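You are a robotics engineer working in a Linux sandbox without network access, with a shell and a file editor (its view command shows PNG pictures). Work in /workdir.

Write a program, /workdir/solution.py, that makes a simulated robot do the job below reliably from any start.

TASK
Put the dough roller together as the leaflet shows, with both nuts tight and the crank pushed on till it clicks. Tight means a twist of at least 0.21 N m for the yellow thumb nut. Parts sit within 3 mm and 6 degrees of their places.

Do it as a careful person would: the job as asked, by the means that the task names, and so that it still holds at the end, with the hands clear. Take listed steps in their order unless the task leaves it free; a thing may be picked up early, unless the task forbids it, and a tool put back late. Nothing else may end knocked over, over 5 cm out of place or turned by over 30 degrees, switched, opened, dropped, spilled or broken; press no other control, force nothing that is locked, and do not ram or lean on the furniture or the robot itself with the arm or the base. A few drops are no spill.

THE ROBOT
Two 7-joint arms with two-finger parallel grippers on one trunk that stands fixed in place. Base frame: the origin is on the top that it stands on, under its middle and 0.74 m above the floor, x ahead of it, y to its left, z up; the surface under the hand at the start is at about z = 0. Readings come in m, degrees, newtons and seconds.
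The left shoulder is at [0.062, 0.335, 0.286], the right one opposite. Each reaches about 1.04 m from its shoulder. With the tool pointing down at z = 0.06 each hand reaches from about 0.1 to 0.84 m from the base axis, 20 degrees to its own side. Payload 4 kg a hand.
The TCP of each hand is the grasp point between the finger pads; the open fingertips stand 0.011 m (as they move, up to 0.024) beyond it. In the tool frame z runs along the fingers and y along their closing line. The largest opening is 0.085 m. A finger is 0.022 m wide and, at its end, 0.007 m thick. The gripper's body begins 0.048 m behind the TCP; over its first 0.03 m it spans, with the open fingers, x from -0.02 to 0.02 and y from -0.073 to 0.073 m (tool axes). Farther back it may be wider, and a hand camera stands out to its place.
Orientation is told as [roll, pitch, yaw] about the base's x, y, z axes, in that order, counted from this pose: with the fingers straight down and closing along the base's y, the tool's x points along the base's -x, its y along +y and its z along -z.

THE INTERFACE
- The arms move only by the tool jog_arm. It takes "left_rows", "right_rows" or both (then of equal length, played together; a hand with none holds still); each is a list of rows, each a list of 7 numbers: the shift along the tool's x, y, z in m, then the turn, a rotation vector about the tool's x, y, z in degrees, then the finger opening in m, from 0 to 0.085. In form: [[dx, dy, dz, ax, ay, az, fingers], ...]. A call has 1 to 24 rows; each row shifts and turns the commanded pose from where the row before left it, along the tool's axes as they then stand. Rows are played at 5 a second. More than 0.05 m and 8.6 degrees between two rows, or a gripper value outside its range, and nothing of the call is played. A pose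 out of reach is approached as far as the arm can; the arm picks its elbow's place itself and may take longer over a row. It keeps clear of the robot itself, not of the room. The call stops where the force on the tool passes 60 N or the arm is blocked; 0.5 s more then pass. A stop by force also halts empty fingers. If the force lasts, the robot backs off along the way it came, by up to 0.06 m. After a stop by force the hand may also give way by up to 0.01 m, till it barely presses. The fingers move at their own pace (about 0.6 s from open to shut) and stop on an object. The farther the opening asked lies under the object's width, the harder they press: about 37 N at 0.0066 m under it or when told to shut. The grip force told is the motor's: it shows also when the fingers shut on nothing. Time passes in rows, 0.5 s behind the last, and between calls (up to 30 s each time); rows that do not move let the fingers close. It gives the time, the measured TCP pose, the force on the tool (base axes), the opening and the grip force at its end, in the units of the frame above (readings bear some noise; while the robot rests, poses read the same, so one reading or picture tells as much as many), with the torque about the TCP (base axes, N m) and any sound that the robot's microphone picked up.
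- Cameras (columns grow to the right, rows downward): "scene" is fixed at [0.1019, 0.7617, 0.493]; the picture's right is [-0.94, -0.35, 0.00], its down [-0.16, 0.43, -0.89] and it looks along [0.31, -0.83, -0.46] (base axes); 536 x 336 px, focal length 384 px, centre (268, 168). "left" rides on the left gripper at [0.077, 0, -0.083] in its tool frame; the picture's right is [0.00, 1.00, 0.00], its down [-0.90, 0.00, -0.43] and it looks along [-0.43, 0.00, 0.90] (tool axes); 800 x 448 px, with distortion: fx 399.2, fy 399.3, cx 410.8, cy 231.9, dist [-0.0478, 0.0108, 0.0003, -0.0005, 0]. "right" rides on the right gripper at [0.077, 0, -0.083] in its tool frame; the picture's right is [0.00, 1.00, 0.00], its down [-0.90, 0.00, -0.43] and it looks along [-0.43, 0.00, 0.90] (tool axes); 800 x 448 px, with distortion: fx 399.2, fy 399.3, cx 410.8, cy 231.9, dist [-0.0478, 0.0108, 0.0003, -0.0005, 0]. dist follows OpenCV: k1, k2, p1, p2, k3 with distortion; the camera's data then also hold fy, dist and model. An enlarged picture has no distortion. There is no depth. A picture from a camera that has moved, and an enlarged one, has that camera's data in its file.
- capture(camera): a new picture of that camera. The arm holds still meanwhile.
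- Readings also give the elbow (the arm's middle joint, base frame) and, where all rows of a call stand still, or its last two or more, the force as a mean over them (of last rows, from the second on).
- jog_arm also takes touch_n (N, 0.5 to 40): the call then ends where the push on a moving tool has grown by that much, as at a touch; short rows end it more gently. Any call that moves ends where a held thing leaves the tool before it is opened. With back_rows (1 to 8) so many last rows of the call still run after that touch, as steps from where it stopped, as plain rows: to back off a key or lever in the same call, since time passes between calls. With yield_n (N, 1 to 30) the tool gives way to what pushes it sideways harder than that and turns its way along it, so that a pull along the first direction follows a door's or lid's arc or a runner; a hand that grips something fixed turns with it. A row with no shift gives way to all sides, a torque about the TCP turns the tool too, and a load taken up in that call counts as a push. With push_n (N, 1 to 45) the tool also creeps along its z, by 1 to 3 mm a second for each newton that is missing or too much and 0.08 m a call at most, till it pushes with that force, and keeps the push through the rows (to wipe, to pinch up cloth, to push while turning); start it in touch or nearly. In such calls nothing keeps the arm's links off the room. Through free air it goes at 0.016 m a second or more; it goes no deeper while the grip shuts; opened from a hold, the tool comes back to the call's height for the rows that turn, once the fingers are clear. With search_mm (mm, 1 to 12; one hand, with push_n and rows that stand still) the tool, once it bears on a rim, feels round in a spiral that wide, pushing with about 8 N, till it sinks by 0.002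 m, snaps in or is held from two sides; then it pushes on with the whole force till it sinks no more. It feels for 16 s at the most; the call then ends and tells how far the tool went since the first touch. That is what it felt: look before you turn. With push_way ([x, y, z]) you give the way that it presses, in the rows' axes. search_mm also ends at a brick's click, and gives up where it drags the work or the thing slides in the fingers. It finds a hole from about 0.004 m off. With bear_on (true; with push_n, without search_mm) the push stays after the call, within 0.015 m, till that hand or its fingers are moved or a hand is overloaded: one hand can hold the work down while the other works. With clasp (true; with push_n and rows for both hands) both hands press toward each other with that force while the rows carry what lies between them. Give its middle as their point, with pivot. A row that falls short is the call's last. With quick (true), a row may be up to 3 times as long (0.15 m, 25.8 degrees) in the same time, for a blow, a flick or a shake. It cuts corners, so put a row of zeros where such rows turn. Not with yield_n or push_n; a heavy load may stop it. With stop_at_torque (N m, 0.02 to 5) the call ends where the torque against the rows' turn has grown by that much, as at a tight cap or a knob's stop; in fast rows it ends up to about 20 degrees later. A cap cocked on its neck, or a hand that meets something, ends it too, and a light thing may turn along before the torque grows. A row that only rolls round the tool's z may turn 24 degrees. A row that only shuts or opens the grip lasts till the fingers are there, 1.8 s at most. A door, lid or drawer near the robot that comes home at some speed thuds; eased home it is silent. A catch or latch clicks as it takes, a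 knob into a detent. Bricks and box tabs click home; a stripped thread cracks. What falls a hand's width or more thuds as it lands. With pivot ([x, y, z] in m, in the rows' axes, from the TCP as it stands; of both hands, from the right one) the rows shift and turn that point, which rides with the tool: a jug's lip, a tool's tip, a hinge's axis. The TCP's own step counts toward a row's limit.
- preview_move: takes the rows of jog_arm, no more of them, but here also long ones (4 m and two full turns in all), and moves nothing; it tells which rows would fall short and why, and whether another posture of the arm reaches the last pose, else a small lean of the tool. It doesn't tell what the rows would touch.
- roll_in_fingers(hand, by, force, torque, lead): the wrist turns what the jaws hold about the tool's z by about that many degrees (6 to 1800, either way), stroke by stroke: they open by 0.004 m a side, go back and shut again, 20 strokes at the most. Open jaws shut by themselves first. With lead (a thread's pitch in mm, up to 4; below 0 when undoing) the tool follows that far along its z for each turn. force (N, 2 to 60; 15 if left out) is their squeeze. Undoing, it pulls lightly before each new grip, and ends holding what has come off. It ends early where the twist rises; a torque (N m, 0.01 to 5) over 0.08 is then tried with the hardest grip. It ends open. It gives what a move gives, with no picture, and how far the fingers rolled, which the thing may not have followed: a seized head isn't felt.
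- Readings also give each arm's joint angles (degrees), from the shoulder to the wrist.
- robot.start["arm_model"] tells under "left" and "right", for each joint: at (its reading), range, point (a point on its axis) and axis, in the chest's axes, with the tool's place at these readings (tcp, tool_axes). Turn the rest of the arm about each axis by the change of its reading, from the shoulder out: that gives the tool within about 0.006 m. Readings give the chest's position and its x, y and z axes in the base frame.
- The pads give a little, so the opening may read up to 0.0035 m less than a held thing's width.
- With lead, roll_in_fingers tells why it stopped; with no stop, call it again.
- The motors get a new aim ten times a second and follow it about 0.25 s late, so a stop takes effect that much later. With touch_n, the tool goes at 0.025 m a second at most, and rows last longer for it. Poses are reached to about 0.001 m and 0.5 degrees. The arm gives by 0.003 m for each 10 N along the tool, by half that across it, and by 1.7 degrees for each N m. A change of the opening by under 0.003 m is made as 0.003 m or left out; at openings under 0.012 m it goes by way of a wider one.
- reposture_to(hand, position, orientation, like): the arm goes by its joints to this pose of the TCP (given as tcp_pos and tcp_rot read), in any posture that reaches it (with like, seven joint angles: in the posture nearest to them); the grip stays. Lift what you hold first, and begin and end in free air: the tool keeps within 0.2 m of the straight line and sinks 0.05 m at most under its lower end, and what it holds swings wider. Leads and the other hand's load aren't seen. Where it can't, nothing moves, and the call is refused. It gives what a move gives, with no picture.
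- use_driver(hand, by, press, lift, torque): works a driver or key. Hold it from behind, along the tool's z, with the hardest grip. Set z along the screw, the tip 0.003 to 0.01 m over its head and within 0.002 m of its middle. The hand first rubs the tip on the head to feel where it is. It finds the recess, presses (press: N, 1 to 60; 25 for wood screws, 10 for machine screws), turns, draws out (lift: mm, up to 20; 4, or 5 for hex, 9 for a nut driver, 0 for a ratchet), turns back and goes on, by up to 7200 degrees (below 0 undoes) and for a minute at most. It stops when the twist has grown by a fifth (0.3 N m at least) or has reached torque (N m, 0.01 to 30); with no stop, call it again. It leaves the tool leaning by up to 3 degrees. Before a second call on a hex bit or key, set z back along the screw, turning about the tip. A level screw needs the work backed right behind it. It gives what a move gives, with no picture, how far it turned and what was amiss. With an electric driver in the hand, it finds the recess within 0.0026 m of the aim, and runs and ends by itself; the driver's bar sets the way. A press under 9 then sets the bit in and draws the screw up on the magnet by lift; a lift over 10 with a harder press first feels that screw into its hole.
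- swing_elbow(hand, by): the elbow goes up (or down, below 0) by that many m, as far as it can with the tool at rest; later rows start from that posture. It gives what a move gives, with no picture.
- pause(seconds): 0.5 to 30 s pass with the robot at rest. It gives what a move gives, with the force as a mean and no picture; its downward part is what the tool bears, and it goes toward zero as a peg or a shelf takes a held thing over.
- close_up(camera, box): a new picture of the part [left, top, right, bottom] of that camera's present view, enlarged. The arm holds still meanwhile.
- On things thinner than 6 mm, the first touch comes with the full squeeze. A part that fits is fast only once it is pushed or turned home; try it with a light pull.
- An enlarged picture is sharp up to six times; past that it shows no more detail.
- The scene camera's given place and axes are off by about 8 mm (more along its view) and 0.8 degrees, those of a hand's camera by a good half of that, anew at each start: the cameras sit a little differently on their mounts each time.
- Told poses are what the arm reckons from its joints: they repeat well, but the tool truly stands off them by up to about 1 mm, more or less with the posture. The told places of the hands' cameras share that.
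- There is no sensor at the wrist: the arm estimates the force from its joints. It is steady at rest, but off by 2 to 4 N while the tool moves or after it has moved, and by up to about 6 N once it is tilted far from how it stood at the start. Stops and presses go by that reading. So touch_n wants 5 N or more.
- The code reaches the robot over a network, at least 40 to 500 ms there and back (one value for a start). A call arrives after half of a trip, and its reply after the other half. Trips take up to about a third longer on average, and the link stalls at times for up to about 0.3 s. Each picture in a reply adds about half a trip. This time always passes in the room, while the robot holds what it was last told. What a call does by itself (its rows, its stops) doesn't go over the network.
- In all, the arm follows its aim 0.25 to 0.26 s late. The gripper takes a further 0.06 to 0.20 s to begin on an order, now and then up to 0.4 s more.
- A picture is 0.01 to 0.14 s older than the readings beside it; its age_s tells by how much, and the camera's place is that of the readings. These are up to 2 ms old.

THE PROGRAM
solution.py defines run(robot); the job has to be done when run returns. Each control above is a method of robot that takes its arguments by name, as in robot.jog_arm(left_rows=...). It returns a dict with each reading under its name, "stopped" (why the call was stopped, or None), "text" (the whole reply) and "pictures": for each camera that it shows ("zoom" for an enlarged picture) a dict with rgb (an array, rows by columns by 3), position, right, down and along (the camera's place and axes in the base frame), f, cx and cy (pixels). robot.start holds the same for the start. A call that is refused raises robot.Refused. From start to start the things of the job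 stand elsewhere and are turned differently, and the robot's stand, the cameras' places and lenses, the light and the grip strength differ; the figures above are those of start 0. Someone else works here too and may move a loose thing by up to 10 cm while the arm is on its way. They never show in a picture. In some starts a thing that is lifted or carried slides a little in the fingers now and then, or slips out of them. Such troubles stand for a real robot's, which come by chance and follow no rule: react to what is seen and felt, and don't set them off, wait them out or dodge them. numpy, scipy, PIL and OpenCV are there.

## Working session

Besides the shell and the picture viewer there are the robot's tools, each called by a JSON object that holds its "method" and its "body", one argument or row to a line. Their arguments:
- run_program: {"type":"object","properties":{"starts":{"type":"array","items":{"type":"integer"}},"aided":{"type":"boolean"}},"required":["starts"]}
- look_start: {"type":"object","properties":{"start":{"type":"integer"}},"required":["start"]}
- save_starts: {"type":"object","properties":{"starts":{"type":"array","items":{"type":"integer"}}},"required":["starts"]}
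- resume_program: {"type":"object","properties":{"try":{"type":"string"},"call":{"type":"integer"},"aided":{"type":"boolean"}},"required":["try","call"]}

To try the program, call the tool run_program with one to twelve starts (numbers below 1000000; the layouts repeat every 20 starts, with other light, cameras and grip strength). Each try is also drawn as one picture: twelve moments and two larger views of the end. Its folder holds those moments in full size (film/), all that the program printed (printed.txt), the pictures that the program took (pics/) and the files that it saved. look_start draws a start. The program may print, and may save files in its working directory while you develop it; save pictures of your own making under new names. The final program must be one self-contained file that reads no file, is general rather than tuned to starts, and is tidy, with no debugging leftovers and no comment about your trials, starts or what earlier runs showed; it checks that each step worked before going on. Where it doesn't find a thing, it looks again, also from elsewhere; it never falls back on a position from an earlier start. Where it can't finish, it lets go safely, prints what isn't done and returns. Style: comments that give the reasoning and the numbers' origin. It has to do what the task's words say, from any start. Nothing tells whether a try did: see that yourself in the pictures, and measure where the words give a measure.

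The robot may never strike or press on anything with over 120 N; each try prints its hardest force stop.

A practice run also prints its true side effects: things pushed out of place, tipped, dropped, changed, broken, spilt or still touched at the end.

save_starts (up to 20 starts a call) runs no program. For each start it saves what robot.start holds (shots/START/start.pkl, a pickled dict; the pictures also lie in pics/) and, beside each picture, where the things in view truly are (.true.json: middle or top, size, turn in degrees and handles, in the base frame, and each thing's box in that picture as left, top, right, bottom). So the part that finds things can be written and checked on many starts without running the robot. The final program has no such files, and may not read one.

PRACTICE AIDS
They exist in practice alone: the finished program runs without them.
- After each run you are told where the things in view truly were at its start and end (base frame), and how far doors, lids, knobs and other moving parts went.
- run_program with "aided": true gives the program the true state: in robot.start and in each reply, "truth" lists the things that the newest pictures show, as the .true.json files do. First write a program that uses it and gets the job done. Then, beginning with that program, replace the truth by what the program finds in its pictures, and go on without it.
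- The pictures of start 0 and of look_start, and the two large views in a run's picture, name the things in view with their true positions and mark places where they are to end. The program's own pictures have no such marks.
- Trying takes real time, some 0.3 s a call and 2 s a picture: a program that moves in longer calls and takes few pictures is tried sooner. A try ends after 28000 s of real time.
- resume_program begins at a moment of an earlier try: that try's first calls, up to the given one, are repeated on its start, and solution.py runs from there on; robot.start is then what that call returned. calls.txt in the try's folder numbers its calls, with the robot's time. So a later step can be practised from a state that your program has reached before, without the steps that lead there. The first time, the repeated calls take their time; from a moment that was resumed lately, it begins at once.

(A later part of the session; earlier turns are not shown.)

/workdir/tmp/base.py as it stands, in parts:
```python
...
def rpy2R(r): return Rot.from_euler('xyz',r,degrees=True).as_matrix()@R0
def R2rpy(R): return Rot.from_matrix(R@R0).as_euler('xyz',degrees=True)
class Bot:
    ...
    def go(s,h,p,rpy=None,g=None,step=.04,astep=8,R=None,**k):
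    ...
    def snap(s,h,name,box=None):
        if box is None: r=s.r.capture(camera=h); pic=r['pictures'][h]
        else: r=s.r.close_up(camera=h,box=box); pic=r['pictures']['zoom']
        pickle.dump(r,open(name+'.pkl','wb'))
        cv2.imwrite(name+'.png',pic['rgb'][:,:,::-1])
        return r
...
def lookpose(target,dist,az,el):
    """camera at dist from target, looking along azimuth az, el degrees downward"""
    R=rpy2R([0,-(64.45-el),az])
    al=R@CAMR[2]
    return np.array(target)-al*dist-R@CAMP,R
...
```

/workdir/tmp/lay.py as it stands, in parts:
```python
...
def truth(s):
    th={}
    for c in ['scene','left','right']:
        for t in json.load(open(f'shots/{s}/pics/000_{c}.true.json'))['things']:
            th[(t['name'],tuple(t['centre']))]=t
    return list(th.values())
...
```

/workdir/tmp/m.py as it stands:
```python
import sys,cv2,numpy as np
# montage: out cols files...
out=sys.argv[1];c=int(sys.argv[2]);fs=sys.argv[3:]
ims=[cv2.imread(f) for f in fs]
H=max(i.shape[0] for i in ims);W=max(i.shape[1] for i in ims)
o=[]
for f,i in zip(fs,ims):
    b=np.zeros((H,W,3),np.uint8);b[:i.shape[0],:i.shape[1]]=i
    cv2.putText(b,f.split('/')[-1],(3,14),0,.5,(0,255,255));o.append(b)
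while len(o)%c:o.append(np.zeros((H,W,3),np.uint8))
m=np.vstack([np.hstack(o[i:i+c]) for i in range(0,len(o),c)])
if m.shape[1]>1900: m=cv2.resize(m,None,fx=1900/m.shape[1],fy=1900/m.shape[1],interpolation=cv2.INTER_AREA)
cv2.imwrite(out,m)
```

```bash
cd /workdir; cat >> tmp/base.py <<'E'
def rotv(v): return cv2.Rodrigues(np.asarray(v,float))[0]
class Kin:
    def __init__(s,start,h):
        m=start['arm_model'][h]; s.h=h; s.side=1 if h=='left' else -1
        s.pt=np.array(m['point'])+start['chest position']; s.ax=np.array(m['axis']); s.ax/=np.linalg.norm(s.ax,axis=1)[:,None]
        s.at=np.radians(m['at']); s.tcp=np.array(m['tcp'])+start['chest position']; s.R=Rot.from_matrix(np.array(m['tool_axes']).T).as_matrix(); s.lim=np.radians(m['range'])
    def fk(s,q):
        R=np.eye(3);t=np.zeros(3);pts=[];ax=[]
        for i in range(7):
            pts.append(R@s.pt[i]+t);ax.append(R@s.ax[i])
            Q=rotv(s.ax[i]*(q[i]-s.at[i]));t=R@(s.pt[i]-Q@s.pt[i])+t;R=R@Q
        return R@s.tcp+t,R@s.R,np.array(pts),np.array(ax)
    def ik(s,p,R,q3=0):
        w=p-R[:,2]*.3095-s.pt[1]; az=np.arctan2(w[1],w[0])
        q=np.array([-s.side*az,.5,q3,1.6,0,1.,0.])
        _,Rq,_,ax=s.fk(q); q[6]=np.arctan2(np.cross(Rq[:,0],R[:,0])@ax[6],Rq[:,0]@R[:,0])
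        for it in range(60):
            pq,Rq,pts,ax=s.fk(q)
            e=np.r_[p-pq,Rot.from_matrix(R@Rq.T).as_rotvec()]
            if np.abs(e).max()<1e-5:break
            J=np.vstack([np.cross(ax,pq-pts).T,ax.T]); J[:,2]=0
            d=J.T@np.linalg.solve(J@J.T+1e-5*np.eye(6),e); q+=d*min(1,.4/np.abs(d).max())
        return (q+np.pi)%(2*np.pi)-np.pi
def repo(b,h,p,R):
    k=Kin(b.r.start,h);q=np.degrees(k.ik(np.array(p,float),R))
    try:
        t=b.last['time']
        b.last=b.r.reposture_to(hand=h,position=[float(x) for x in p],orientation=[float(x) for x in R2rpy(R)],like=[float(x) for x in q])
        print('repo',h,np.round(p,4),np.round(R2rpy(R),1),np.round(q,1),'got',b.last[h+'_tcp_pos'],b.last[h+'_tcp_rot'],b.last[h+'_joint angles'],b.last['stopped'],round(b.last['time']-t,1))
    except b.r.Refused as e: print('refused',h,p,R2rpy(R),np.round(q,1),e)
E
cat tmp/base.py > solution.py; cat >> solution.py <<'E'
def run(robot):
    b=Bot(robot)
    repo(b,'right',[0.35,-0.2,0.33],rpy2R([0,0,0])); print(b.last['text'])
    p,R=lookpose([0.33,-0.2,0.43],.42,-90,10); repo(b,'left',p,R)
    b.snap('left','g_side')
    repo(b,'right',[0.35,-0.2,0.33],rpy2R([0,0,90]));b.snap('left','g_front'); print(b.last['text'])
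    b.go('right',[0.35,-0.2,0.33],[0,0,90],g=.04);b.go('right',[0.35,-0.2,0.33],[0,0,90],g=.04);b.snap('left','g_front40');b.snap('right','g_own40')
    b.go('right',[0.35,-0.2,0.33],[0,0,90],g=.023);b.go('right',[0.35,-0.2,0.33],[0,0,90],g=.023);b.snap('left','g_front23');b.snap('right','g_own23')
    repo(b,'right',[0.35,-0.2,0.33],rpy2R([0,0,180]));b.snap('left','g_side23')
    p,R=lookpose([0.0,0.0,0.2],.45,180,30); repo(b,'right',[0.35,-0.35,0.33],rpy2R([0,0,180])); repo(b,'left',p,R)
    b.snap('left','mast1')
    repo(b,'left',[0.35,0.3,0.33],rpy2R([0,0,180]))
    p,R=lookpose([0.0,0.0,0.2],.4,130,20);repo(b,'right',p,R);b.snap('right','mast2')
    repo(b,'right',[0.34,-0.112,0.2],rpy2R([0,0,0]))
    for d in [(0,0.0003,0)]*4+[(0,-0.0003,0)]*5+[(0.0003,0,0)]*3+[(-0.0003,0,0)]*3+[(0,0,0.0005)]*3+[(0,0,0)]*2+[(0,0.01,0),(0,-0.01,0),(0.01,0,0),(-0.01,0,0)]:
        r=robot.jog_arm(right_rows=[[*d,0,0,0,0.023]]);print(d,r['right_tcp_pos'],r['right_tcp_rot'],r['right_contact_force'],r['time'])
E
```

```text
(no output)
```

{"method": "run_program", "body": {
  "starts": [0],
  "aided": true
}}

```text
start 0: the program ran to its end; ended at 80 s after 46 calls; force stops 0; side effects: none; picture: runs/005_start0/film.png
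truly, at the start (base frame, m): white bearing block middle [0.478, 0.048, 0.013], turned 60.0 degrees; white bearing block middle [0.141, -0.175, 0.013], turned 20.0 degrees; red bearing block middle [0.195, 0.188, 0.021], turned -136.0 degrees; red bearing block middle [0.42, -0.23, 0.021], turned -102.0 degrees; blue bearing block middle [0.274, 0.334, 0.015], turned 27.0 degrees; blue bearing block middle [0.419, -0.515, 0.015], turned 158.0 degrees; steel roller middle [0.403, 0.21, 0.034], turned 13.0 degrees; wooden roller middle [0.478, 0.242, 0.034], turned 13.0 degrees; top plate middle [0.298, -0.367, 0.015], turned 10.0 degrees; feed table middle [0.469, -0.094, 0.013], turned -115.0 degrees; crank middle [0.556, -0.252, 0.012], turned -9.0 degrees; yellow thumb nut middle [0.491, -0.495, 0.009], turned 108.0 degrees; yellow thumb nut middle [0.48, -0.222, 0.009], turned -86.0 degrees; dough roller frame middle [0.315, -0.04, 0.084], turned -90.0 degrees; roller rest middle [0.439, 0.233, 0.018], turned -77.0 degrees; leaflet middle [0.648, 0.027, 0.133], turned -89.0 degrees
truly, at the end (base frame, m): white bearing block middle [0.478, 0.048, 0.013], turned 60.0 degrees; white bearing block middle [0.141, -0.175, 0.013], turned 20.0 degrees; red bearing block middle [0.195, 0.188, 0.021], turned -136.0 degrees; red bearing block middle [0.42, -0.23, 0.021], turned -102.0 degrees; blue bearing block middle [0.274, 0.334, 0.015], turned 27.0 degrees; blue bearing block middle [0.419, -0.515, 0.015], turned 158.0 degrees; steel roller middle [0.403, 0.21, 0.034], turned 13.0 degrees; wooden roller middle [0.478, 0.242, 0.034], turned 13.0 degrees; top plate middle [0.298, -0.367, 0.015], turned 10.0 degrees; feed table middle [0.469, -0.094, 0.013],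 turned -115.0 degrees; crank middle [0.556, -0.252, 0.012], turned -9.0 degrees; yellow thumb nut middle [0.491, -0.495, 0.009], turned 108.0 degrees; yellow thumb nut middle [0.48, -0.222, 0.009], turned -86.0 degrees; dough roller frame middle [0.315, -0.04, 0.084], turned -90.0 degrees; roller rest middle [0.439, 0.233, 0.018], turned -77.0 degrees; leaflet middle [0.648, 0.027, 0.133], turned -89.0 degrees
  0.   0. 180.] [  5.7  -2.1   0.  104.4   0.   77.7  -5.7] got [0.3498, 0.3002, 0.3299] [0.1, 0.1, -180.0] [11.2, -2.4, 5.4, 104.7, 0.1, 77.6, -5.8] None 3.0
repo right [ 0.1689 -0.2013  0.3315] [  0.  -44.4 130. ] [ -8.9  -3.2   0.  122.5 -27.6  96.3 -35.3] got [0.1691, -0.2016, 0.3315] [0.2, -44.4, 129.6] [-0.4, -3.5, 8.1, 122.6, -27.5, 96.1, -36.1] None 2.8
repo right [ 0.34  -0.112  0.2  ] [0. 0. 0.] [ 37.7  13.8   0.  112.2  -0.   53.9 142.3] got [0.3395, -0.1122, 0.1994] [-0.1, 0.1, -0.2] [37.0, 13.9, -0.9, 112.2, 0.3, 54.0, 141.8] None 9.9
(0, 0.0003, 0) [0.3396, -0.1122, 0.1996] [0.0, 0.1, -0.2] [-0.3, -0.9, 1.6] 62.1
(0, 0.0003, 0) [0.3406, -0.1116, 0.1998] [-0.1, 0.1, -0.2] [-0.6, -0.8, 1.7] 62.9
(0, 0.0003, 0) [0.3402, -0.1107, 0.1999] [0.0, 0.1, -0.2] [-0.2, -1.0, 2.0] 63.6
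(0, 0.0003, 0) [0.3402, -0.1108, 0.1998] [-0.1, 0.1, -0.2] [-0.1, -0.9, 2.1] 64.5
(0, -0.0003, 0) [0.3402, -0.1108, 0.1998] [0.0, 0.1, -0.2] [-0.1, -0.9, 2.1] 65.2
(0, -0.0003, 0) [0.3402, -0.1108, 0.1998] [-0.1, 0.1, -0.2] [-0.1, -0.9, 2.1] 66.0
(0, -0.0003, 0) [0.3406, -0.1118, 0.1995] [0.0, 0.1, -0.2] [-0.4, -1.1, 1.9] 66.8
(0, -0.0003, 0) [0.3406, -0.1117, 0.1996] [0.0, 0.1, -0.2] [-0.3, -1.0, 1.9] 67.6
(0, -0.0003, 0) [0.3394, -0.1119, 0.1996] [0.0, 0.1, -0.2] [-0.1, -1.3, 1.5] 68.4
(0.0003, 0, 0) [0.3395, -0.1119, 0.1997] [0.0, 0.1, -0.2] [-0.2, -1.3, 1.7] 69.2
(0.0003, 0, 0) [0.3395, -0.1119, 0.1996] [-0.1, 0.1, -0.2] [-0.2, -1.2, 1.5] 70.0
(0.0003, 0, 0) [0.3395, -0.1119, 0.1997] [-0.1, 0.1, -0.2] [-0.1, -1.3, 1.7] 70.8
(-0.0003, 0, 0) [0.3395, -0.1119, 0.1997] [-0.1, 0.1, -0.2] [-0.2, -1.3, 1.5] 71.6
(-0.0003, 0, 0) [0.3395, -0.1119, 0.1997] [-0.1, 0.1, -0.2] [-0.1, -1.3, 1.6] 72.4
(-0.0003, 0, 0) [0.3395, -0.1119, 0.1997] [-0.1, 0.1, -0.2] [-0.1, -1.3, 1.7] 73.2
(0, 0, 0.0005) [0.3395, -0.1119, 0.1997] [-0.1, 0.1, -0.2] [-0.3, -1.2, 1.6] 74.0
(0, 0, 0.0005) [0.3397, -0.1121, 0.1985] [-0.1, 0.1, -0.2] [-0.3, -1.5, 1.3] 74.8
(0, 0, 0.0005) [0.3397, -0.1121, 0.1986] [0.0, 0.1, -0.2] [-0.4, -1.6, 1.2] 75.6
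(0, 0, 0) [0.3397, -0.1121, 0.1986] [0.0, 0.1, -0.2] [-0.3, -1.7, 1.2] 76.4
(0, 0, 0) [0.3397, -0.1121, 0.1986] [-0.1, 0.1, -0.2] [-0.4, -1.6, 1.2] 77.2
(0, 0.01, 0) [0.3401, -0.1023, 0.1984] [-0.1, 0.1, -0.2] [0.4, -1.3, 0.0] 78.0
(0, -0.01, 0) [0.3396, -0.1125, 0.1985] [0.0, 0.1, -0.2] [0.9, -1.0, 0.0] 78.8
(0.01, 0, 0) [0.3297, -0.112, 0.1984] [-0.1, 0.0, -0.2] [0.5, -1.9, 0.3] 79.6
(-0.01, 0, 0) [0.3403, -0.1121, 0.1984] [-0.1, 0.1, -0.2] [0.5, -1.5, -0.1] 80.4
```

```bash
cd /workdir; R=runs/005_start0; grep -E "repo|refus|STOP|allow" $R/printed.txt; python3 tmp/m.py tmp/a.png 2 $R/g_side.png $R/g_front.png $R/g_front40.png $R/g_side23.png $R/g_own23.png $R/g_front23.png $R/mast1.png $R/mast2.png
```

```text
repo right [ 0.35 -0.2   0.33] [0. 0. 0.] [ 23.9   1.4   0.  100.9  -0.   77.7 156.1] got [0.3498, -0.1999, 0.3296] [-0.1, -0.1, -0.1] [15.9, 1.6, -8.5, 100.7, 0.4, 77.6, 155.5] None 3.8
repo left [0.33   0.1013 0.5173] [ -0.  -54.4 -90. ] [ -5.1  -5.9   0.   97.3 -54.3  93.4 -85.9] got [0.3302, 0.1011, 0.5171] [0.4, -54.4, -90.4] [-1.1, -6.0, 3.5, 97.3, -53.9, 92.9, -86.1] None 11.9
repo right [ 0.35 -0.2   0.33] [ 0.  0. 90.] [  23.9    1.4    0.   100.9   -0.    77.7 -113.9] got [0.35, -0.2001, 0.3296] [-0.1, -0.1, 90.1] [19.6, 1.5, -4.4, 100.9, 0.1, 77.5, -113.9] None 14.4
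repo right [ 0.35 -0.2   0.33] [  0.   0. 180.] [ 23.9   1.5   0.  100.9  -0.   77.7 -23.9] got [0.3497, -0.2004, 0.3295] [-0.1, -0.2, 179.8] [17.4, 1.7, -6.6, 100.7, 0.0, 77.8, -24.1] None 5.6
repo right [ 0.35 -0.35  0.33] [  0.   0. 180.] [ -4.2  -2.2   0.  104.5  -0.   77.7   4.2] got [0.35, -0.3501, 0.33] [-0.2, -0.1, 179.8] [3.1, -2.4, 7.1, 104.6, 0.2, 77.9, 3.8] None 2.4
repo left [ 0.2793 -0.      0.4001] [  0.  -34.4 180. ] [ 39.8  28.4   0.   61.8 -23.7 115.6 -45.2] got [0.2794, -0.0003, 0.4001] [-0.1, -34.7, 179.9] [39.0, 28.6, -1.5, 61.5, -23.3, 115.7, -45.7] None 2.8
repo left [0.35 0.3  0.33] [  0.   0. 180.] [  5.7  -2.1   0.  104.4   0.   77.7  -5.7] got [0.3498, 0.3002, 0.3299] [0.1, 0.1, -180.0] [11.2, -2.4, 5.4, 104.7, 0.1, 77.6, -5.8] None 3.0
repo right [ 0.1689 -0.2013  0.3315] [  0.  -44.4 130. ] [ -8.9  -3.2   0.  122.5 -27.6  96.3 -35.3] got [0.1691, -0.2016, 0.3315] [0.2, -44.4, 129.6] [-0.4, -3.5, 8.1, 122.6, -27.5, 96.1, -36.1] None 2.8
repo right [ 0.34  -0.112  0.2  ] [0. 0. 0.] [ 37.7  13.8   0.  112.2  -0.   53.9 142.3] got [0.3395, -0.1122, 0.1994] [-0.1, 0.1, -0.2] [37.0, 13.9, -0.9, 112.2, 0.3, 54.0, 141.8] None 9.9
```

View /workdir/tmp/a.png

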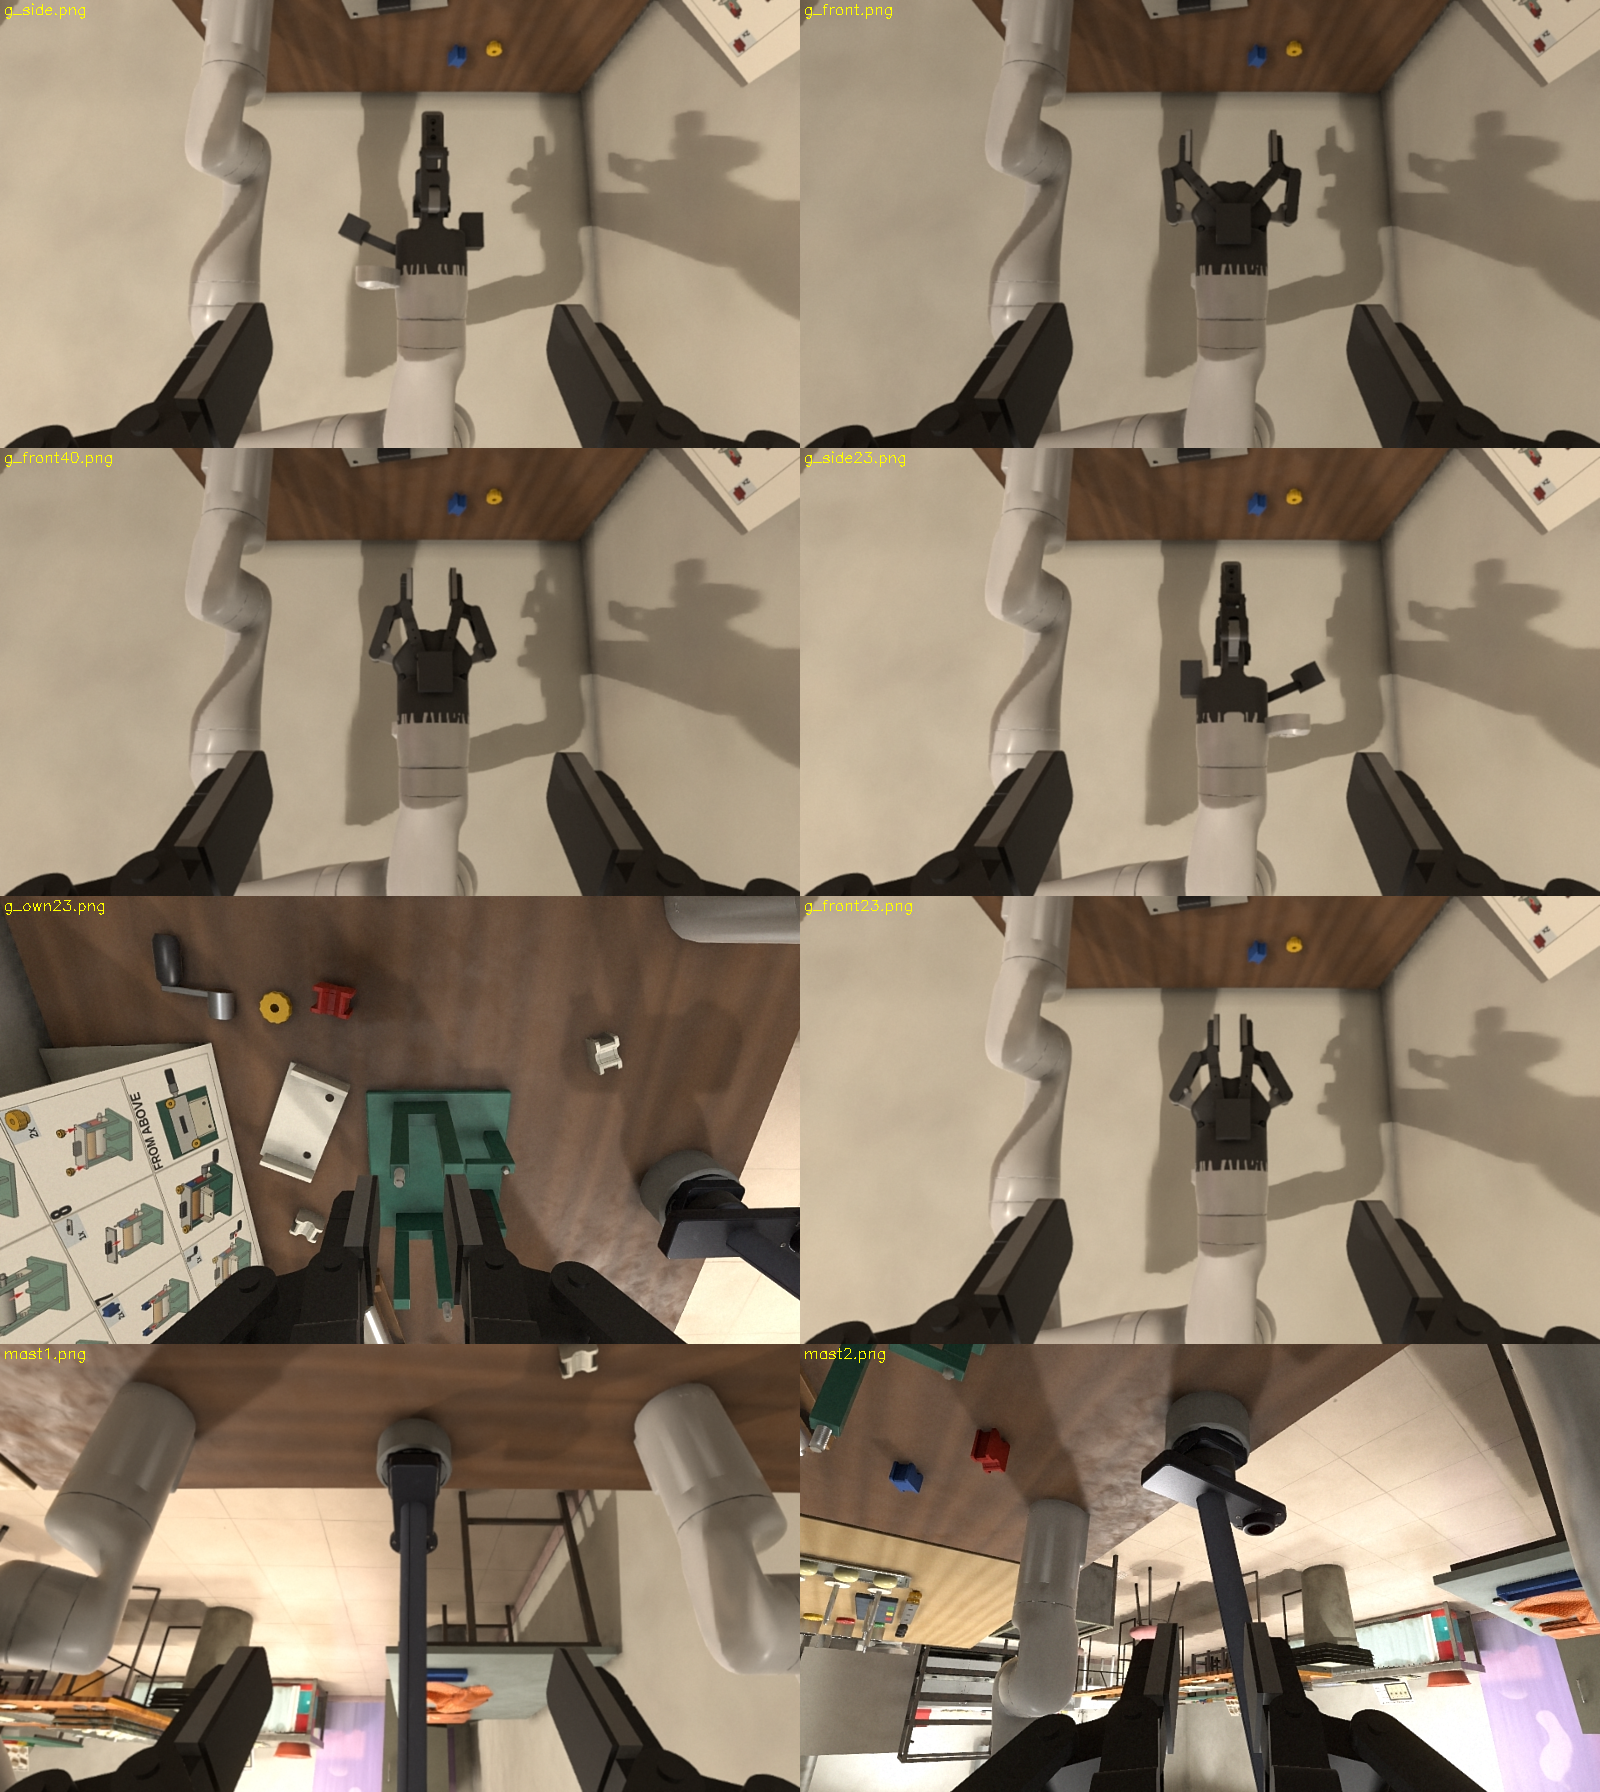

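```bash
cd /workdir
python3 - <<'E'
import sys;sys.path.insert(0,'tmp')
from base import *
np.set_printoptions(precision=4,suppress=True,linewidth=200)
for s in range(0,20,4):
    d=pickle.load(open(f'shots/{s}/start.pkl','rb'))
    for h in('left','right'):
        pic=d['pictures'][h];R=rpy2R(d[h+'_tcp_rot'])
        print(s,h,R.T@(pic['position']-d[h+'_tcp_pos']),R.T@pic['along'])
def back(f,cam,uv,axis,val):
    pic=pickle.load(open(f,'rb'))['pictures'][cam]
    K=np.array([[pic['f'],0,pic['cx']],[0,pic['fy'],pic['cy']],[0,0,1]])
    n=cv2.undistortPoints(np.array(uv,float).reshape(-1,1,2),K,pic['dist']).reshape(-1,2)
    d=np.c_[n,np.ones(len(n))]@np.array([pic['right'],pic['down'],pic['along']])
    return pic['position']+d*((val-pic['position'][axis])/d[:,axis])[:,None]
R='runs/005_start0/'
print('side: cam corners, box, vision, body');print(back(R+'g_side.pkl','left',[(339,231),(350,213),(369,224),(358,242),(484,212),(484,248),(355,266),(357,289),(396,232),(466,232),(398,300),(467,300)],1,-.19)-[.35,-.2,.33])
print('front');print(back(R+'g_front.pkl','left',[(362,172),(366,222),(500,172),(382,130),(477,130),(415,203),(450,203)],1,-.195)-[.35,-.2,.33])
print(back(R+'g_front40.pkl','left',[(370,652-448),(385,607-448),(401,568-448),(462,568-448),(497,652-448)],1,-.195)-[.35,-.2,.33])
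print(back(R+'g_front23.pkl','left',[(371,1098-896),(395,1052-896),(408,1015-896),(452,1015-896),(494,1098-896)],1,-.195)-[.35,-.2,.33])
print('wall',back(R+'g_side.pkl','left',[(280,92),(580,92),(660,5)],2,0))
print('mast',back(R+'mast2.pkl','right',[(343,1480-1344),(358,1452-1344),(485,1510-1344),(410,1495-1344),(440,1630-1344),(410,1440-1344)],1,0))
print('mast',back(R+'mast1.pkl','left',[(377,1450-1344),(452,1450-1344),(400,1600-1344),(428,1600-1344),(392,1480-1344),(438,1480-1344)],0,0))
print('base',back(R+'mast1.pkl','left',[(415,1417-1344),(415,1488-1344),(150,1383-1344),(195,1420-1344)],2,0))
E
cat tmp/base.py > solution.py; cat >> solution.py <<'E'
def run(robot):
    b=Bot(robot)
    F=[np.array(t['centre']) for t in robot.start['truth'] if 'frame' in t['name']][0]*[1,1,0]
    park={'left':[0.33,0.40,0.40],'right':[0.33,-0.42,0.40]}
    for h in('left','right'): b.go(h,park[h],[0,0,0]) if 0 else repo(b,h,park[h],rpy2R([0,0,180]))
    for h,s in(('left',1),('right',-1)):
        p,R=lookpose([0.38,s*.25,0],.55,180,90);repo(b,h,p,R);b.snap(h,h+'_s0')
        p,R=lookpose([0.12,s*.25,0],.52,180,70);repo(b,h,p,R);b.snap(h,h+'_s1')
        for k,(d,az,el) in enumerate([(.3,180,64.45),(.3,90,64.45),(.3,270,64.45),(.3,180,90),(.3,180-s*50,45)]):
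            p,R=lookpose(F+[.01,0,.12],d,az,el);repo(b,h,p,R);b.snap(h,f'{h}_c{k}',[140,20,680,322])
        if h=='left':
            repo(b,h,[F[0]+.05,F[1],.36],rpy2R([0,38,180]));b.snap(h,'leaf')
        repo(b,h,park[h],rpy2R([0,0,180]))
E
```

```text
0 left [ 0.077  -0.0001 -0.0829] [-0.4297  0.001   0.903 ]
0 right [ 0.0771 -0.0002 -0.0834] [-0.4296  0.0001  0.9031]
4 left [ 0.0768 -0.0004 -0.0828] [-0.4294  0.0003  0.9031]
4 right [ 0.0769 -0.0006 -0.0833] [-0.4297  0.0002  0.903 ]
8 left [ 0.077   0.0005 -0.083 ] [-0.4297  0.0005  0.903 ]
8 right [ 0.0777  0.0005 -0.0837] [-0.4298  0.0005  0.903 ]
12 left [ 0.0765  0.0001 -0.0829] [-0.4282  0.      0.9036]
12 right [ 0.0764  0.0004 -0.0836] [-0.4281 -0.0003  0.9037]
16 left [ 0.077  -0.0006 -0.083 ] [-0.4307  0.0003  0.9025]
16 right [ 0.0767 -0.0008 -0.0836] [-0.4305  0.0004  0.9026]
side: cam corners, box, vision, body
[[-0.0939  0.01    0.0995]
 [-0.083   0.01    0.0806]
 [-0.0631  0.01    0.0923]
 [-0.0741  0.01    0.111 ]
 [ 0.0559  0.01    0.0801]
 [ 0.0546  0.01    0.1178]
 [-0.0767  0.01    0.1356]
 [-0.0742  0.01    0.1587]
 [-0.0353  0.01    0.1008]
 [ 0.0366  0.01    0.1011]
 [-0.0331  0.01    0.1697]
 [ 0.0357  0.01    0.17  ]]
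front
[[-0.0721  0.005   0.0345]
 [-0.0669  0.005   0.0891]
 [ 0.0757  0.005   0.0351]
 [-0.0512  0.005  -0.0134]
 [ 0.0527  0.005  -0.0131]
 [-0.0156  0.005   0.069 ]
 [ 0.0212  0.005   0.0691]]
[[-0.063   0.005   0.0698]
 [-0.0476  0.005   0.02  ]
 [-0.0304  0.005  -0.025 ]
 [ 0.0366  0.005  -0.0249]
 [ 0.0709  0.005   0.0703]]
[[-0.062   0.005   0.0677]
 [-0.0369  0.005   0.0167]
 [-0.0228  0.005  -0.0262]
 [ 0.0256  0.005  -0.026 ]
 [ 0.0677  0.005   0.0682]]
wall [[ 0.0147 -0.6677  0.    ]
 [ 0.7437 -0.6708  0.    ]
 [ 0.7631 -0.377   0.    ]]
mast [[ 0.0829  0.      0.1219]
 [ 0.0681  0.      0.0825]
 [-0.1273  0.      0.0784]
 [ 0.0001  0.      0.106 ]
 [-0.0395  0.      0.2492]
 [-0.0001  0.      0.0325]]
mast [[ 0.      0.0467 -0.0004]
 [ 0.     -0.0571 -0.0005]
 [ 0.      0.0116  0.2309]
 [ 0.     -0.0189  0.2309]
 [ 0.      0.0246  0.0556]
 [ 0.     -0.0358  0.0556]]
base [[ 0.055  -0.0055  0.    ]
 [-0.0763 -0.0065  0.    ]
 [ 0.107   0.3069  0.    ]
 [ 0.0535  0.2774  0.    ]]
```

{"method": "run_program", "body": {
  "starts": [20,21],
  "aided": true
}}

```text
start 20: the program ran to its end; ended at 97 s after 34 calls; force stops 0; side effects: none; picture: runs/006_start20/film.png
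truly, at the start (base frame, m): white bearing block middle [0.478, 0.048, 0.013], turned 60.0 degrees; white bearing block middle [0.141, -0.175, 0.013], turned 20.0 degrees; red bearing block middle [0.195, 0.188, 0.021], turned -136.0 degrees; red bearing block middle [0.42, -0.23, 0.021], turned -102.0 degrees; blue bearing block middle [0.419, -0.515, 0.015], turned 158.0 degrees; steel roller middle [0.403, 0.21, 0.034], turned 13.0 degrees; wooden roller middle [0.478, 0.242, 0.034], turned 13.0 degrees; top plate middle [0.298, -0.367, 0.015], turned 10.0 degrees; feed table middle [0.469, -0.094, 0.013], turned -115.0 degrees; crank middle [0.556, -0.252, 0.012], turned -9.0 degrees; yellow thumb nut middle [0.491, -0.495, 0.009], turned 108.0 degrees; yellow thumb nut middle [0.48, -0.222, 0.009], turned -86.0 degrees; roller rest middle [0.439, 0.233, 0.018], turned -77.0 degrees; leaflet middle [0.648, 0.027, 0.133], turned -89.0 degrees; dough roller frame middle [0.315, -0.04, 0.084], turned -90.0 degrees
truly, at the end (base frame, m): white bearing block middle [0.478, 0.048, 0.013], turned 60.0 degrees; white bearing block middle [0.141, -0.175, 0.013], turned 20.0 degrees; red bearing block middle [0.195, 0.188, 0.021], turned -136.0 degrees; red bearing block middle [0.42, -0.23, 0.021], turned -102.0 degrees; blue bearing block middle [0.274, 0.334, 0.015], turned 27.0 degrees; blue bearing block middle [0.419, -0.515, 0.015], turned 158.0 degrees; steel roller middle [0.403, 0.21, 0.034], turned 13.0 degrees; wooden roller middle [0.478, 0.242, 0.034], turned 13.0 degrees; top plate middle [0.298, -0.367, 0.015], turned 10.0 degrees; feed table middle [0.469, -0.094, 0.013], turned -115.0 degrees; crank middle [0.556, -0.252, 0.012], turned -9.0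 degrees; yellow thumb nut middle [0.491, -0.495, 0.009], turned 108.0 degrees; yellow thumb nut middle [0.48, -0.222, 0.009], turned -86.0 degrees; roller rest middle [0.439, 0.233, 0.018], turned -77.0 degrees
    76.2 -140. ] got [0.325, 0.0126, 0.3076] [0.1, -0.2, -90.3] [49.8, 14.8, -0.1, 89.1, 0.0, 75.9, -139.7] None 9.5
repo left [ 0.2913 -0.04    0.3119] [  0.   25.5 180. ] [ 75.   11.9   0.   97.8  27.2  65.8 -85.3] got [0.2914, -0.0399, 0.312] [0.1, 25.6, -180.0] [72.3, 12.0, -3.3, 97.9, 28.0, 66.0, -86.1] None 3.7
repo left [ 0.3969 -0.1257  0.2795] [  0.  -19.4 130. ] [ 52.9  60.    0.   16.1  -1.1 123.3  -3.3] got [0.3961, -0.1237, 0.2806] [0.0, -17.6, 130.1] [49.9, 56.6, -15.5, 23.9, 10.9, 117.6, -7.1] None 4.8
repo left [ 0.365 -0.04   0.36 ] [  0.  38. 180.] [ 72.6  12.    0.   95.3  40.1  65.9 -87.3] got [0.3655, -0.0396, 0.3602] [0.2, 38.0, 179.9] [71.4, 11.8, -1.3, 95.5, 40.4, 65.6, -87.4] None 5.1
repo left [0.33 0.4  0.4 ] [  0.   0. 180.] [-14.8  -4.8   0.   94.    0.   90.8  14.8] got [0.3302, 0.4, 0.3999] [-0.2, -0.2, 179.8] [-12.5, -4.8, 1.8, 94.0, 0.4, 90.9, 14.5] None 6.0
repo right [ 0.3463 -0.25    0.4419] [  0.   25.5 180. ] [ 27.1 -19.4   0.  102.4  11.8  74.3 -28. ] got [0.3465, -0.2497, 0.4422] [-0.1, 25.6, 179.8] [26.5, -19.3, -0.4, 102.2, 11.6, 74.3, -28.0] None 3.1
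repo right [ 0.2292 -0.25    0.3986] [  0.    5.5 180. ] [ 29.3 -21.3   0.  106.    2.7  90.4 -29.2] got [0.2295, -0.2499, 0.3983] [0.0, 5.8, 179.9] [27.1, -21.4, -1.3, 106.1, 2.3, 90.2, -28.4] None 1.8
repo right [ 0.3774 -0.04    0.3077] [  0.   0. 180.] [ 42.2  17.1   0.   86.   -0.   77.  -42.2] got [0.3774, -0.0398, 0.3077] [0.2, 0.1, -180.0] [42.8, 17.2, 0.4, 85.9, 0.1, 77.1, -42.3] None 2.8
repo right [ 0.325  -0.0924  0.3077] [ 0.  0. 90.] [  41.7    7.3    0.    98.6   -0.    74.1 -131.7] got [0.3254, -0.0921, 0.3074] [-0.1, 0.0, 89.9] [42.6, 7.3, 1.0, 98.6, 0.0, 74.0, -131.7] None 5.4
repo right [0.325  0.0124 0.3077] [  0.   0. -90.] [52.1 17.5  0.  85.4 -0.  77.1 37.9] got [0.3249, 0.0122, 0.3077] [-0.2, -0.1, -89.9] [50.8, 17.7, -1.7, 85.2, 0.4, 77.3, 37.6] None 9.4
repo right [ 0.2913 -0.04    0.3119] [  0.   25.5 180. ] [ 71.1   1.8   0.  109.7  27.4  62.6 -82.6] got [0.2914, -0.0397, 0.3118] [-0.1, 25.4, -179.8] [70.3, 1.8, -0.7, 109.6, 27.2, 62.4, -82.3] None 7.0
repo right [0.3969 0.0457 0.2795] [   0.   -19.4 -130. ] [ 48.3  44.2   0.   48.7   0.6 106.6   1.8] got [0.3965, 0.0458, 0.2794] [0.2, -19.6, -130.3] [48.0, 44.4, -1.0, 48.5, 1.2, 106.7, 1.1] None 5.1
repo right [ 0.33 -0.42  0.4 ] [  0.   0. 180.] [-18.8  -4.1   0.   93.3  -0.   90.7  18.8] got [0.3291, -0.4207, 0.4003] [-0.1, 0.2, -179.8] [-11.1, -4.5, 7.1, 93.6, 0.4, 90.6, 18.4] None 3.9

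start 21: the program ran to its end; ended at 98 s after 34 calls; force stops 0; side effects: none; picture: runs/006_start21/film.png
truly, at the start (base frame, m): white bearing block middle [0.069, 0.148, 0.013], turned 88.0 degrees; white bearing block middle [0.273, -0.437, 0.013], turned -46.0 degrees; red bearing block middle [0.084, 0.215, 0.021], turned -107.0 degrees; red bearing block middle [0.441, -0.478, 0.021], turned -37.0 degrees; blue bearing block middle [0.228, 0.09, 0.015], turned -125.0 degrees; blue bearing block middle [0.252, -0.342, 0.015], turned -51.0 degrees; steel roller middle [0.323, 0.127, 0.034], turned 6.0 degrees; wooden roller middle [0.401, 0.15, 0.034], turned 6.0 degrees; top plate middle [0.418, -0.329, 0.015], turned -6.0 degrees; feed table middle [0.133, -0.113, 0.013], turned -131.0 degrees; crank middle [0.544, -0.492, 0.012], turned -3.0 degrees; yellow thumb nut middle [0.463, -0.155, 0.009], turned -12.0 degrees; leaflet middle [0.624, -0.125, 0.133], turned -90.0 degrees; roller rest middle [0.361, 0.146, 0.018], turned -84.0 degrees; dough roller frame middle [0.315, -0.14, 0.084], turned -90.0 degrees
truly, at the end (base frame, m): white bearing block middle [0.069, 0.148, 0.013], turned 88.0 degrees; white bearing block middle [0.273, -0.437, 0.013], turned -46.0 degrees; red bearing block middle [0.084, 0.215, 0.021], turned -107.0 degrees; red bearing block middle [0.441, -0.478, 0.021], turned -37.0 degrees; blue bearing block middle [0.228, 0.09, 0.015], turned -125.0 degrees; blue bearing block middle [0.252, -0.342, 0.015], turned -51.0 degrees; steel roller middle [0.323, 0.127, 0.034], turned 6.0 degrees; wooden roller middle [0.401, 0.15, 0.034], turned 6.0 degrees; top plate middle [0.418, -0.329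, 0.015], turned -6.0 degrees; feed table middle [0.133, -0.113, 0.013], turned -131.0 degrees; crank middle [0.544, -0.492, 0.012], turned -3.0 degrees; yellow thumb nut middle [0.135, -0.486, 0.009], turned 31.0 degrees; yellow thumb nut middle [0.463, -0.155, 0.009], turned -12.0 degrees
   0. -90.] [  57.4   25.9    0.    72.7    0.    81.4 -147.4] got [0.3252, -0.0874, 0.3078] [-0.1, 0.2, -90.2] [58.4, 26.0, 1.6, 72.5, -0.7, 81.8, -146.6] None 10.3
repo left [ 0.2913 -0.14    0.3119] [  0.   25.5 180. ] [ 78.1  24.6   0.   79.5  26.3  72.1 -85.5] got [0.2909, -0.1402, 0.3122] [0.0, 25.6, -180.0] [77.3, 24.7, -1.3, 79.4, 27.0, 72.4, -86.1] None 4.8
refused left [ 0.39692024 -0.2257112   0.27950566] [  0.   -19.45 130.  ] [ 57.5  77.5   0.  -19.2  -2.9 140.9  -9.1] it found no way there; nothing moved
repo left [ 0.365 -0.14   0.36 ] [  0.  38. 180.] [ 76.2  24.7   0.   77.   38.9  72.3 -86.4] got [0.3655, -0.1401, 0.3599] [-0.1, 37.7, -179.9] [76.0, 24.9, 0.0, 76.6, 38.5, 72.5, -86.1] None 3.3
repo left [0.33 0.4  0.4 ] [  0.   0. 180.] [-14.8  -4.8   0.   94.    0.   90.8  14.8] got [0.3295, 0.3998, 0.4] [-0.3, 0.2, -179.8] [-10.6, -5.2, 3.5, 94.4, 0.5, 90.6, 13.9] None 6.8
repo right [ 0.3463 -0.25    0.4419] [  0.   25.5 180. ] [ 27.1 -19.4   0.  102.3  11.8  74.3 -28. ] got [0.3463, -0.2499, 0.442] [0.1, 25.6, 179.9] [26.9, -19.3, -0.4, 102.3, 11.9, 74.4, -28.3] None 3.4
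repo right [ 0.2292 -0.25    0.3986] [  0.    5.5 180. ] [ 29.3 -21.2   0.  106.    2.7  90.4 -29.2] got [0.2286, -0.2496, 0.3985] [0.0, 5.8, 179.8] [27.4, -21.4, -1.3, 106.1, 2.3, 90.2, -28.7] None 2.5
repo right [ 0.3774 -0.14    0.3077] [  0.   0. 180.] [ 30.7   9.2   0.   96.3   0.   74.5 -30.7] got [0.3772, -0.1396, 0.3072] [0.1, 0.0, -180.0] [28.5, 9.3, -2.8, 96.3, 0.6, 74.5, -31.4] None 3.1
repo right [ 0.325  -0.1924  0.3077] [ 0.  0. 90.] [  27.1   -0.4    0.   106.9   -0.    73.5 -117.2] got [0.325, -0.1926, 0.3074] [-0.2, -0.1, 90.2] [29.5, -0.6, 2.3, 107.1, 0.0, 73.3, -117.0] None 6.0
repo right [ 0.325  -0.0876  0.3077] [  0.   0. -90.] [42.2  7.7  0.  98.1  0.  74.2 47.8] got [0.3249, -0.0882, 0.3079] [0.0, 0.0, -90.2] [40.2, 7.7, -2.3, 98.0, 0.3, 74.2, 47.2] None 9.9
repo right [ 0.2913 -0.14    0.3119] [  0.   25.5 180. ] [ 62.3 -11.2   0.  121.2  26.1  60.3 -73.5] got [0.2913, -0.1399, 0.3118] [0.3, 25.4, -179.9] [61.3, -10.9, -0.9, 120.9, 25.8, 60.4, -73.2] None 7.7
repo right [ 0.3969 -0.0543  0.2795] [   0.   -19.4 -130. ] [41.2 33.1  0.  69.2  3.  96.9  8.7] got [0.3967, -0.0546, 0.2791] [0.0, -19.6, -130.2] [40.0, 33.2, -2.2, 69.1, 3.8, 97.0, 7.6] None 5.8
repo right [ 0.33 -0.42  0.4 ] [  0.   0. 180.] [-18.7  -4.    0.   93.3  -0.   90.7  18.7] got [0.3299, -0.4203, 0.3999] [-0.1, 0.0, 180.0] [-18.9, -4.0, 0.0, 93.3, -0.1, 90.8, 18.9] None 4.3
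```

```bash
cd /workdir; R=runs/006_start21; Q=runs/006_start20; python3 tmp/m.py tmp/a.png 3 $R/left_s0.png $R/right_s0.png $R/left_s1.png $R/right_s1.png $R/leaf.png $R/left_c0.png $Q/left_s0.png $Q/right_s0.png $Q/right_s1.png $Q/left_c1.png $Q/left_c3.png $Q/right_c4.png
```

```text
(no output)
```

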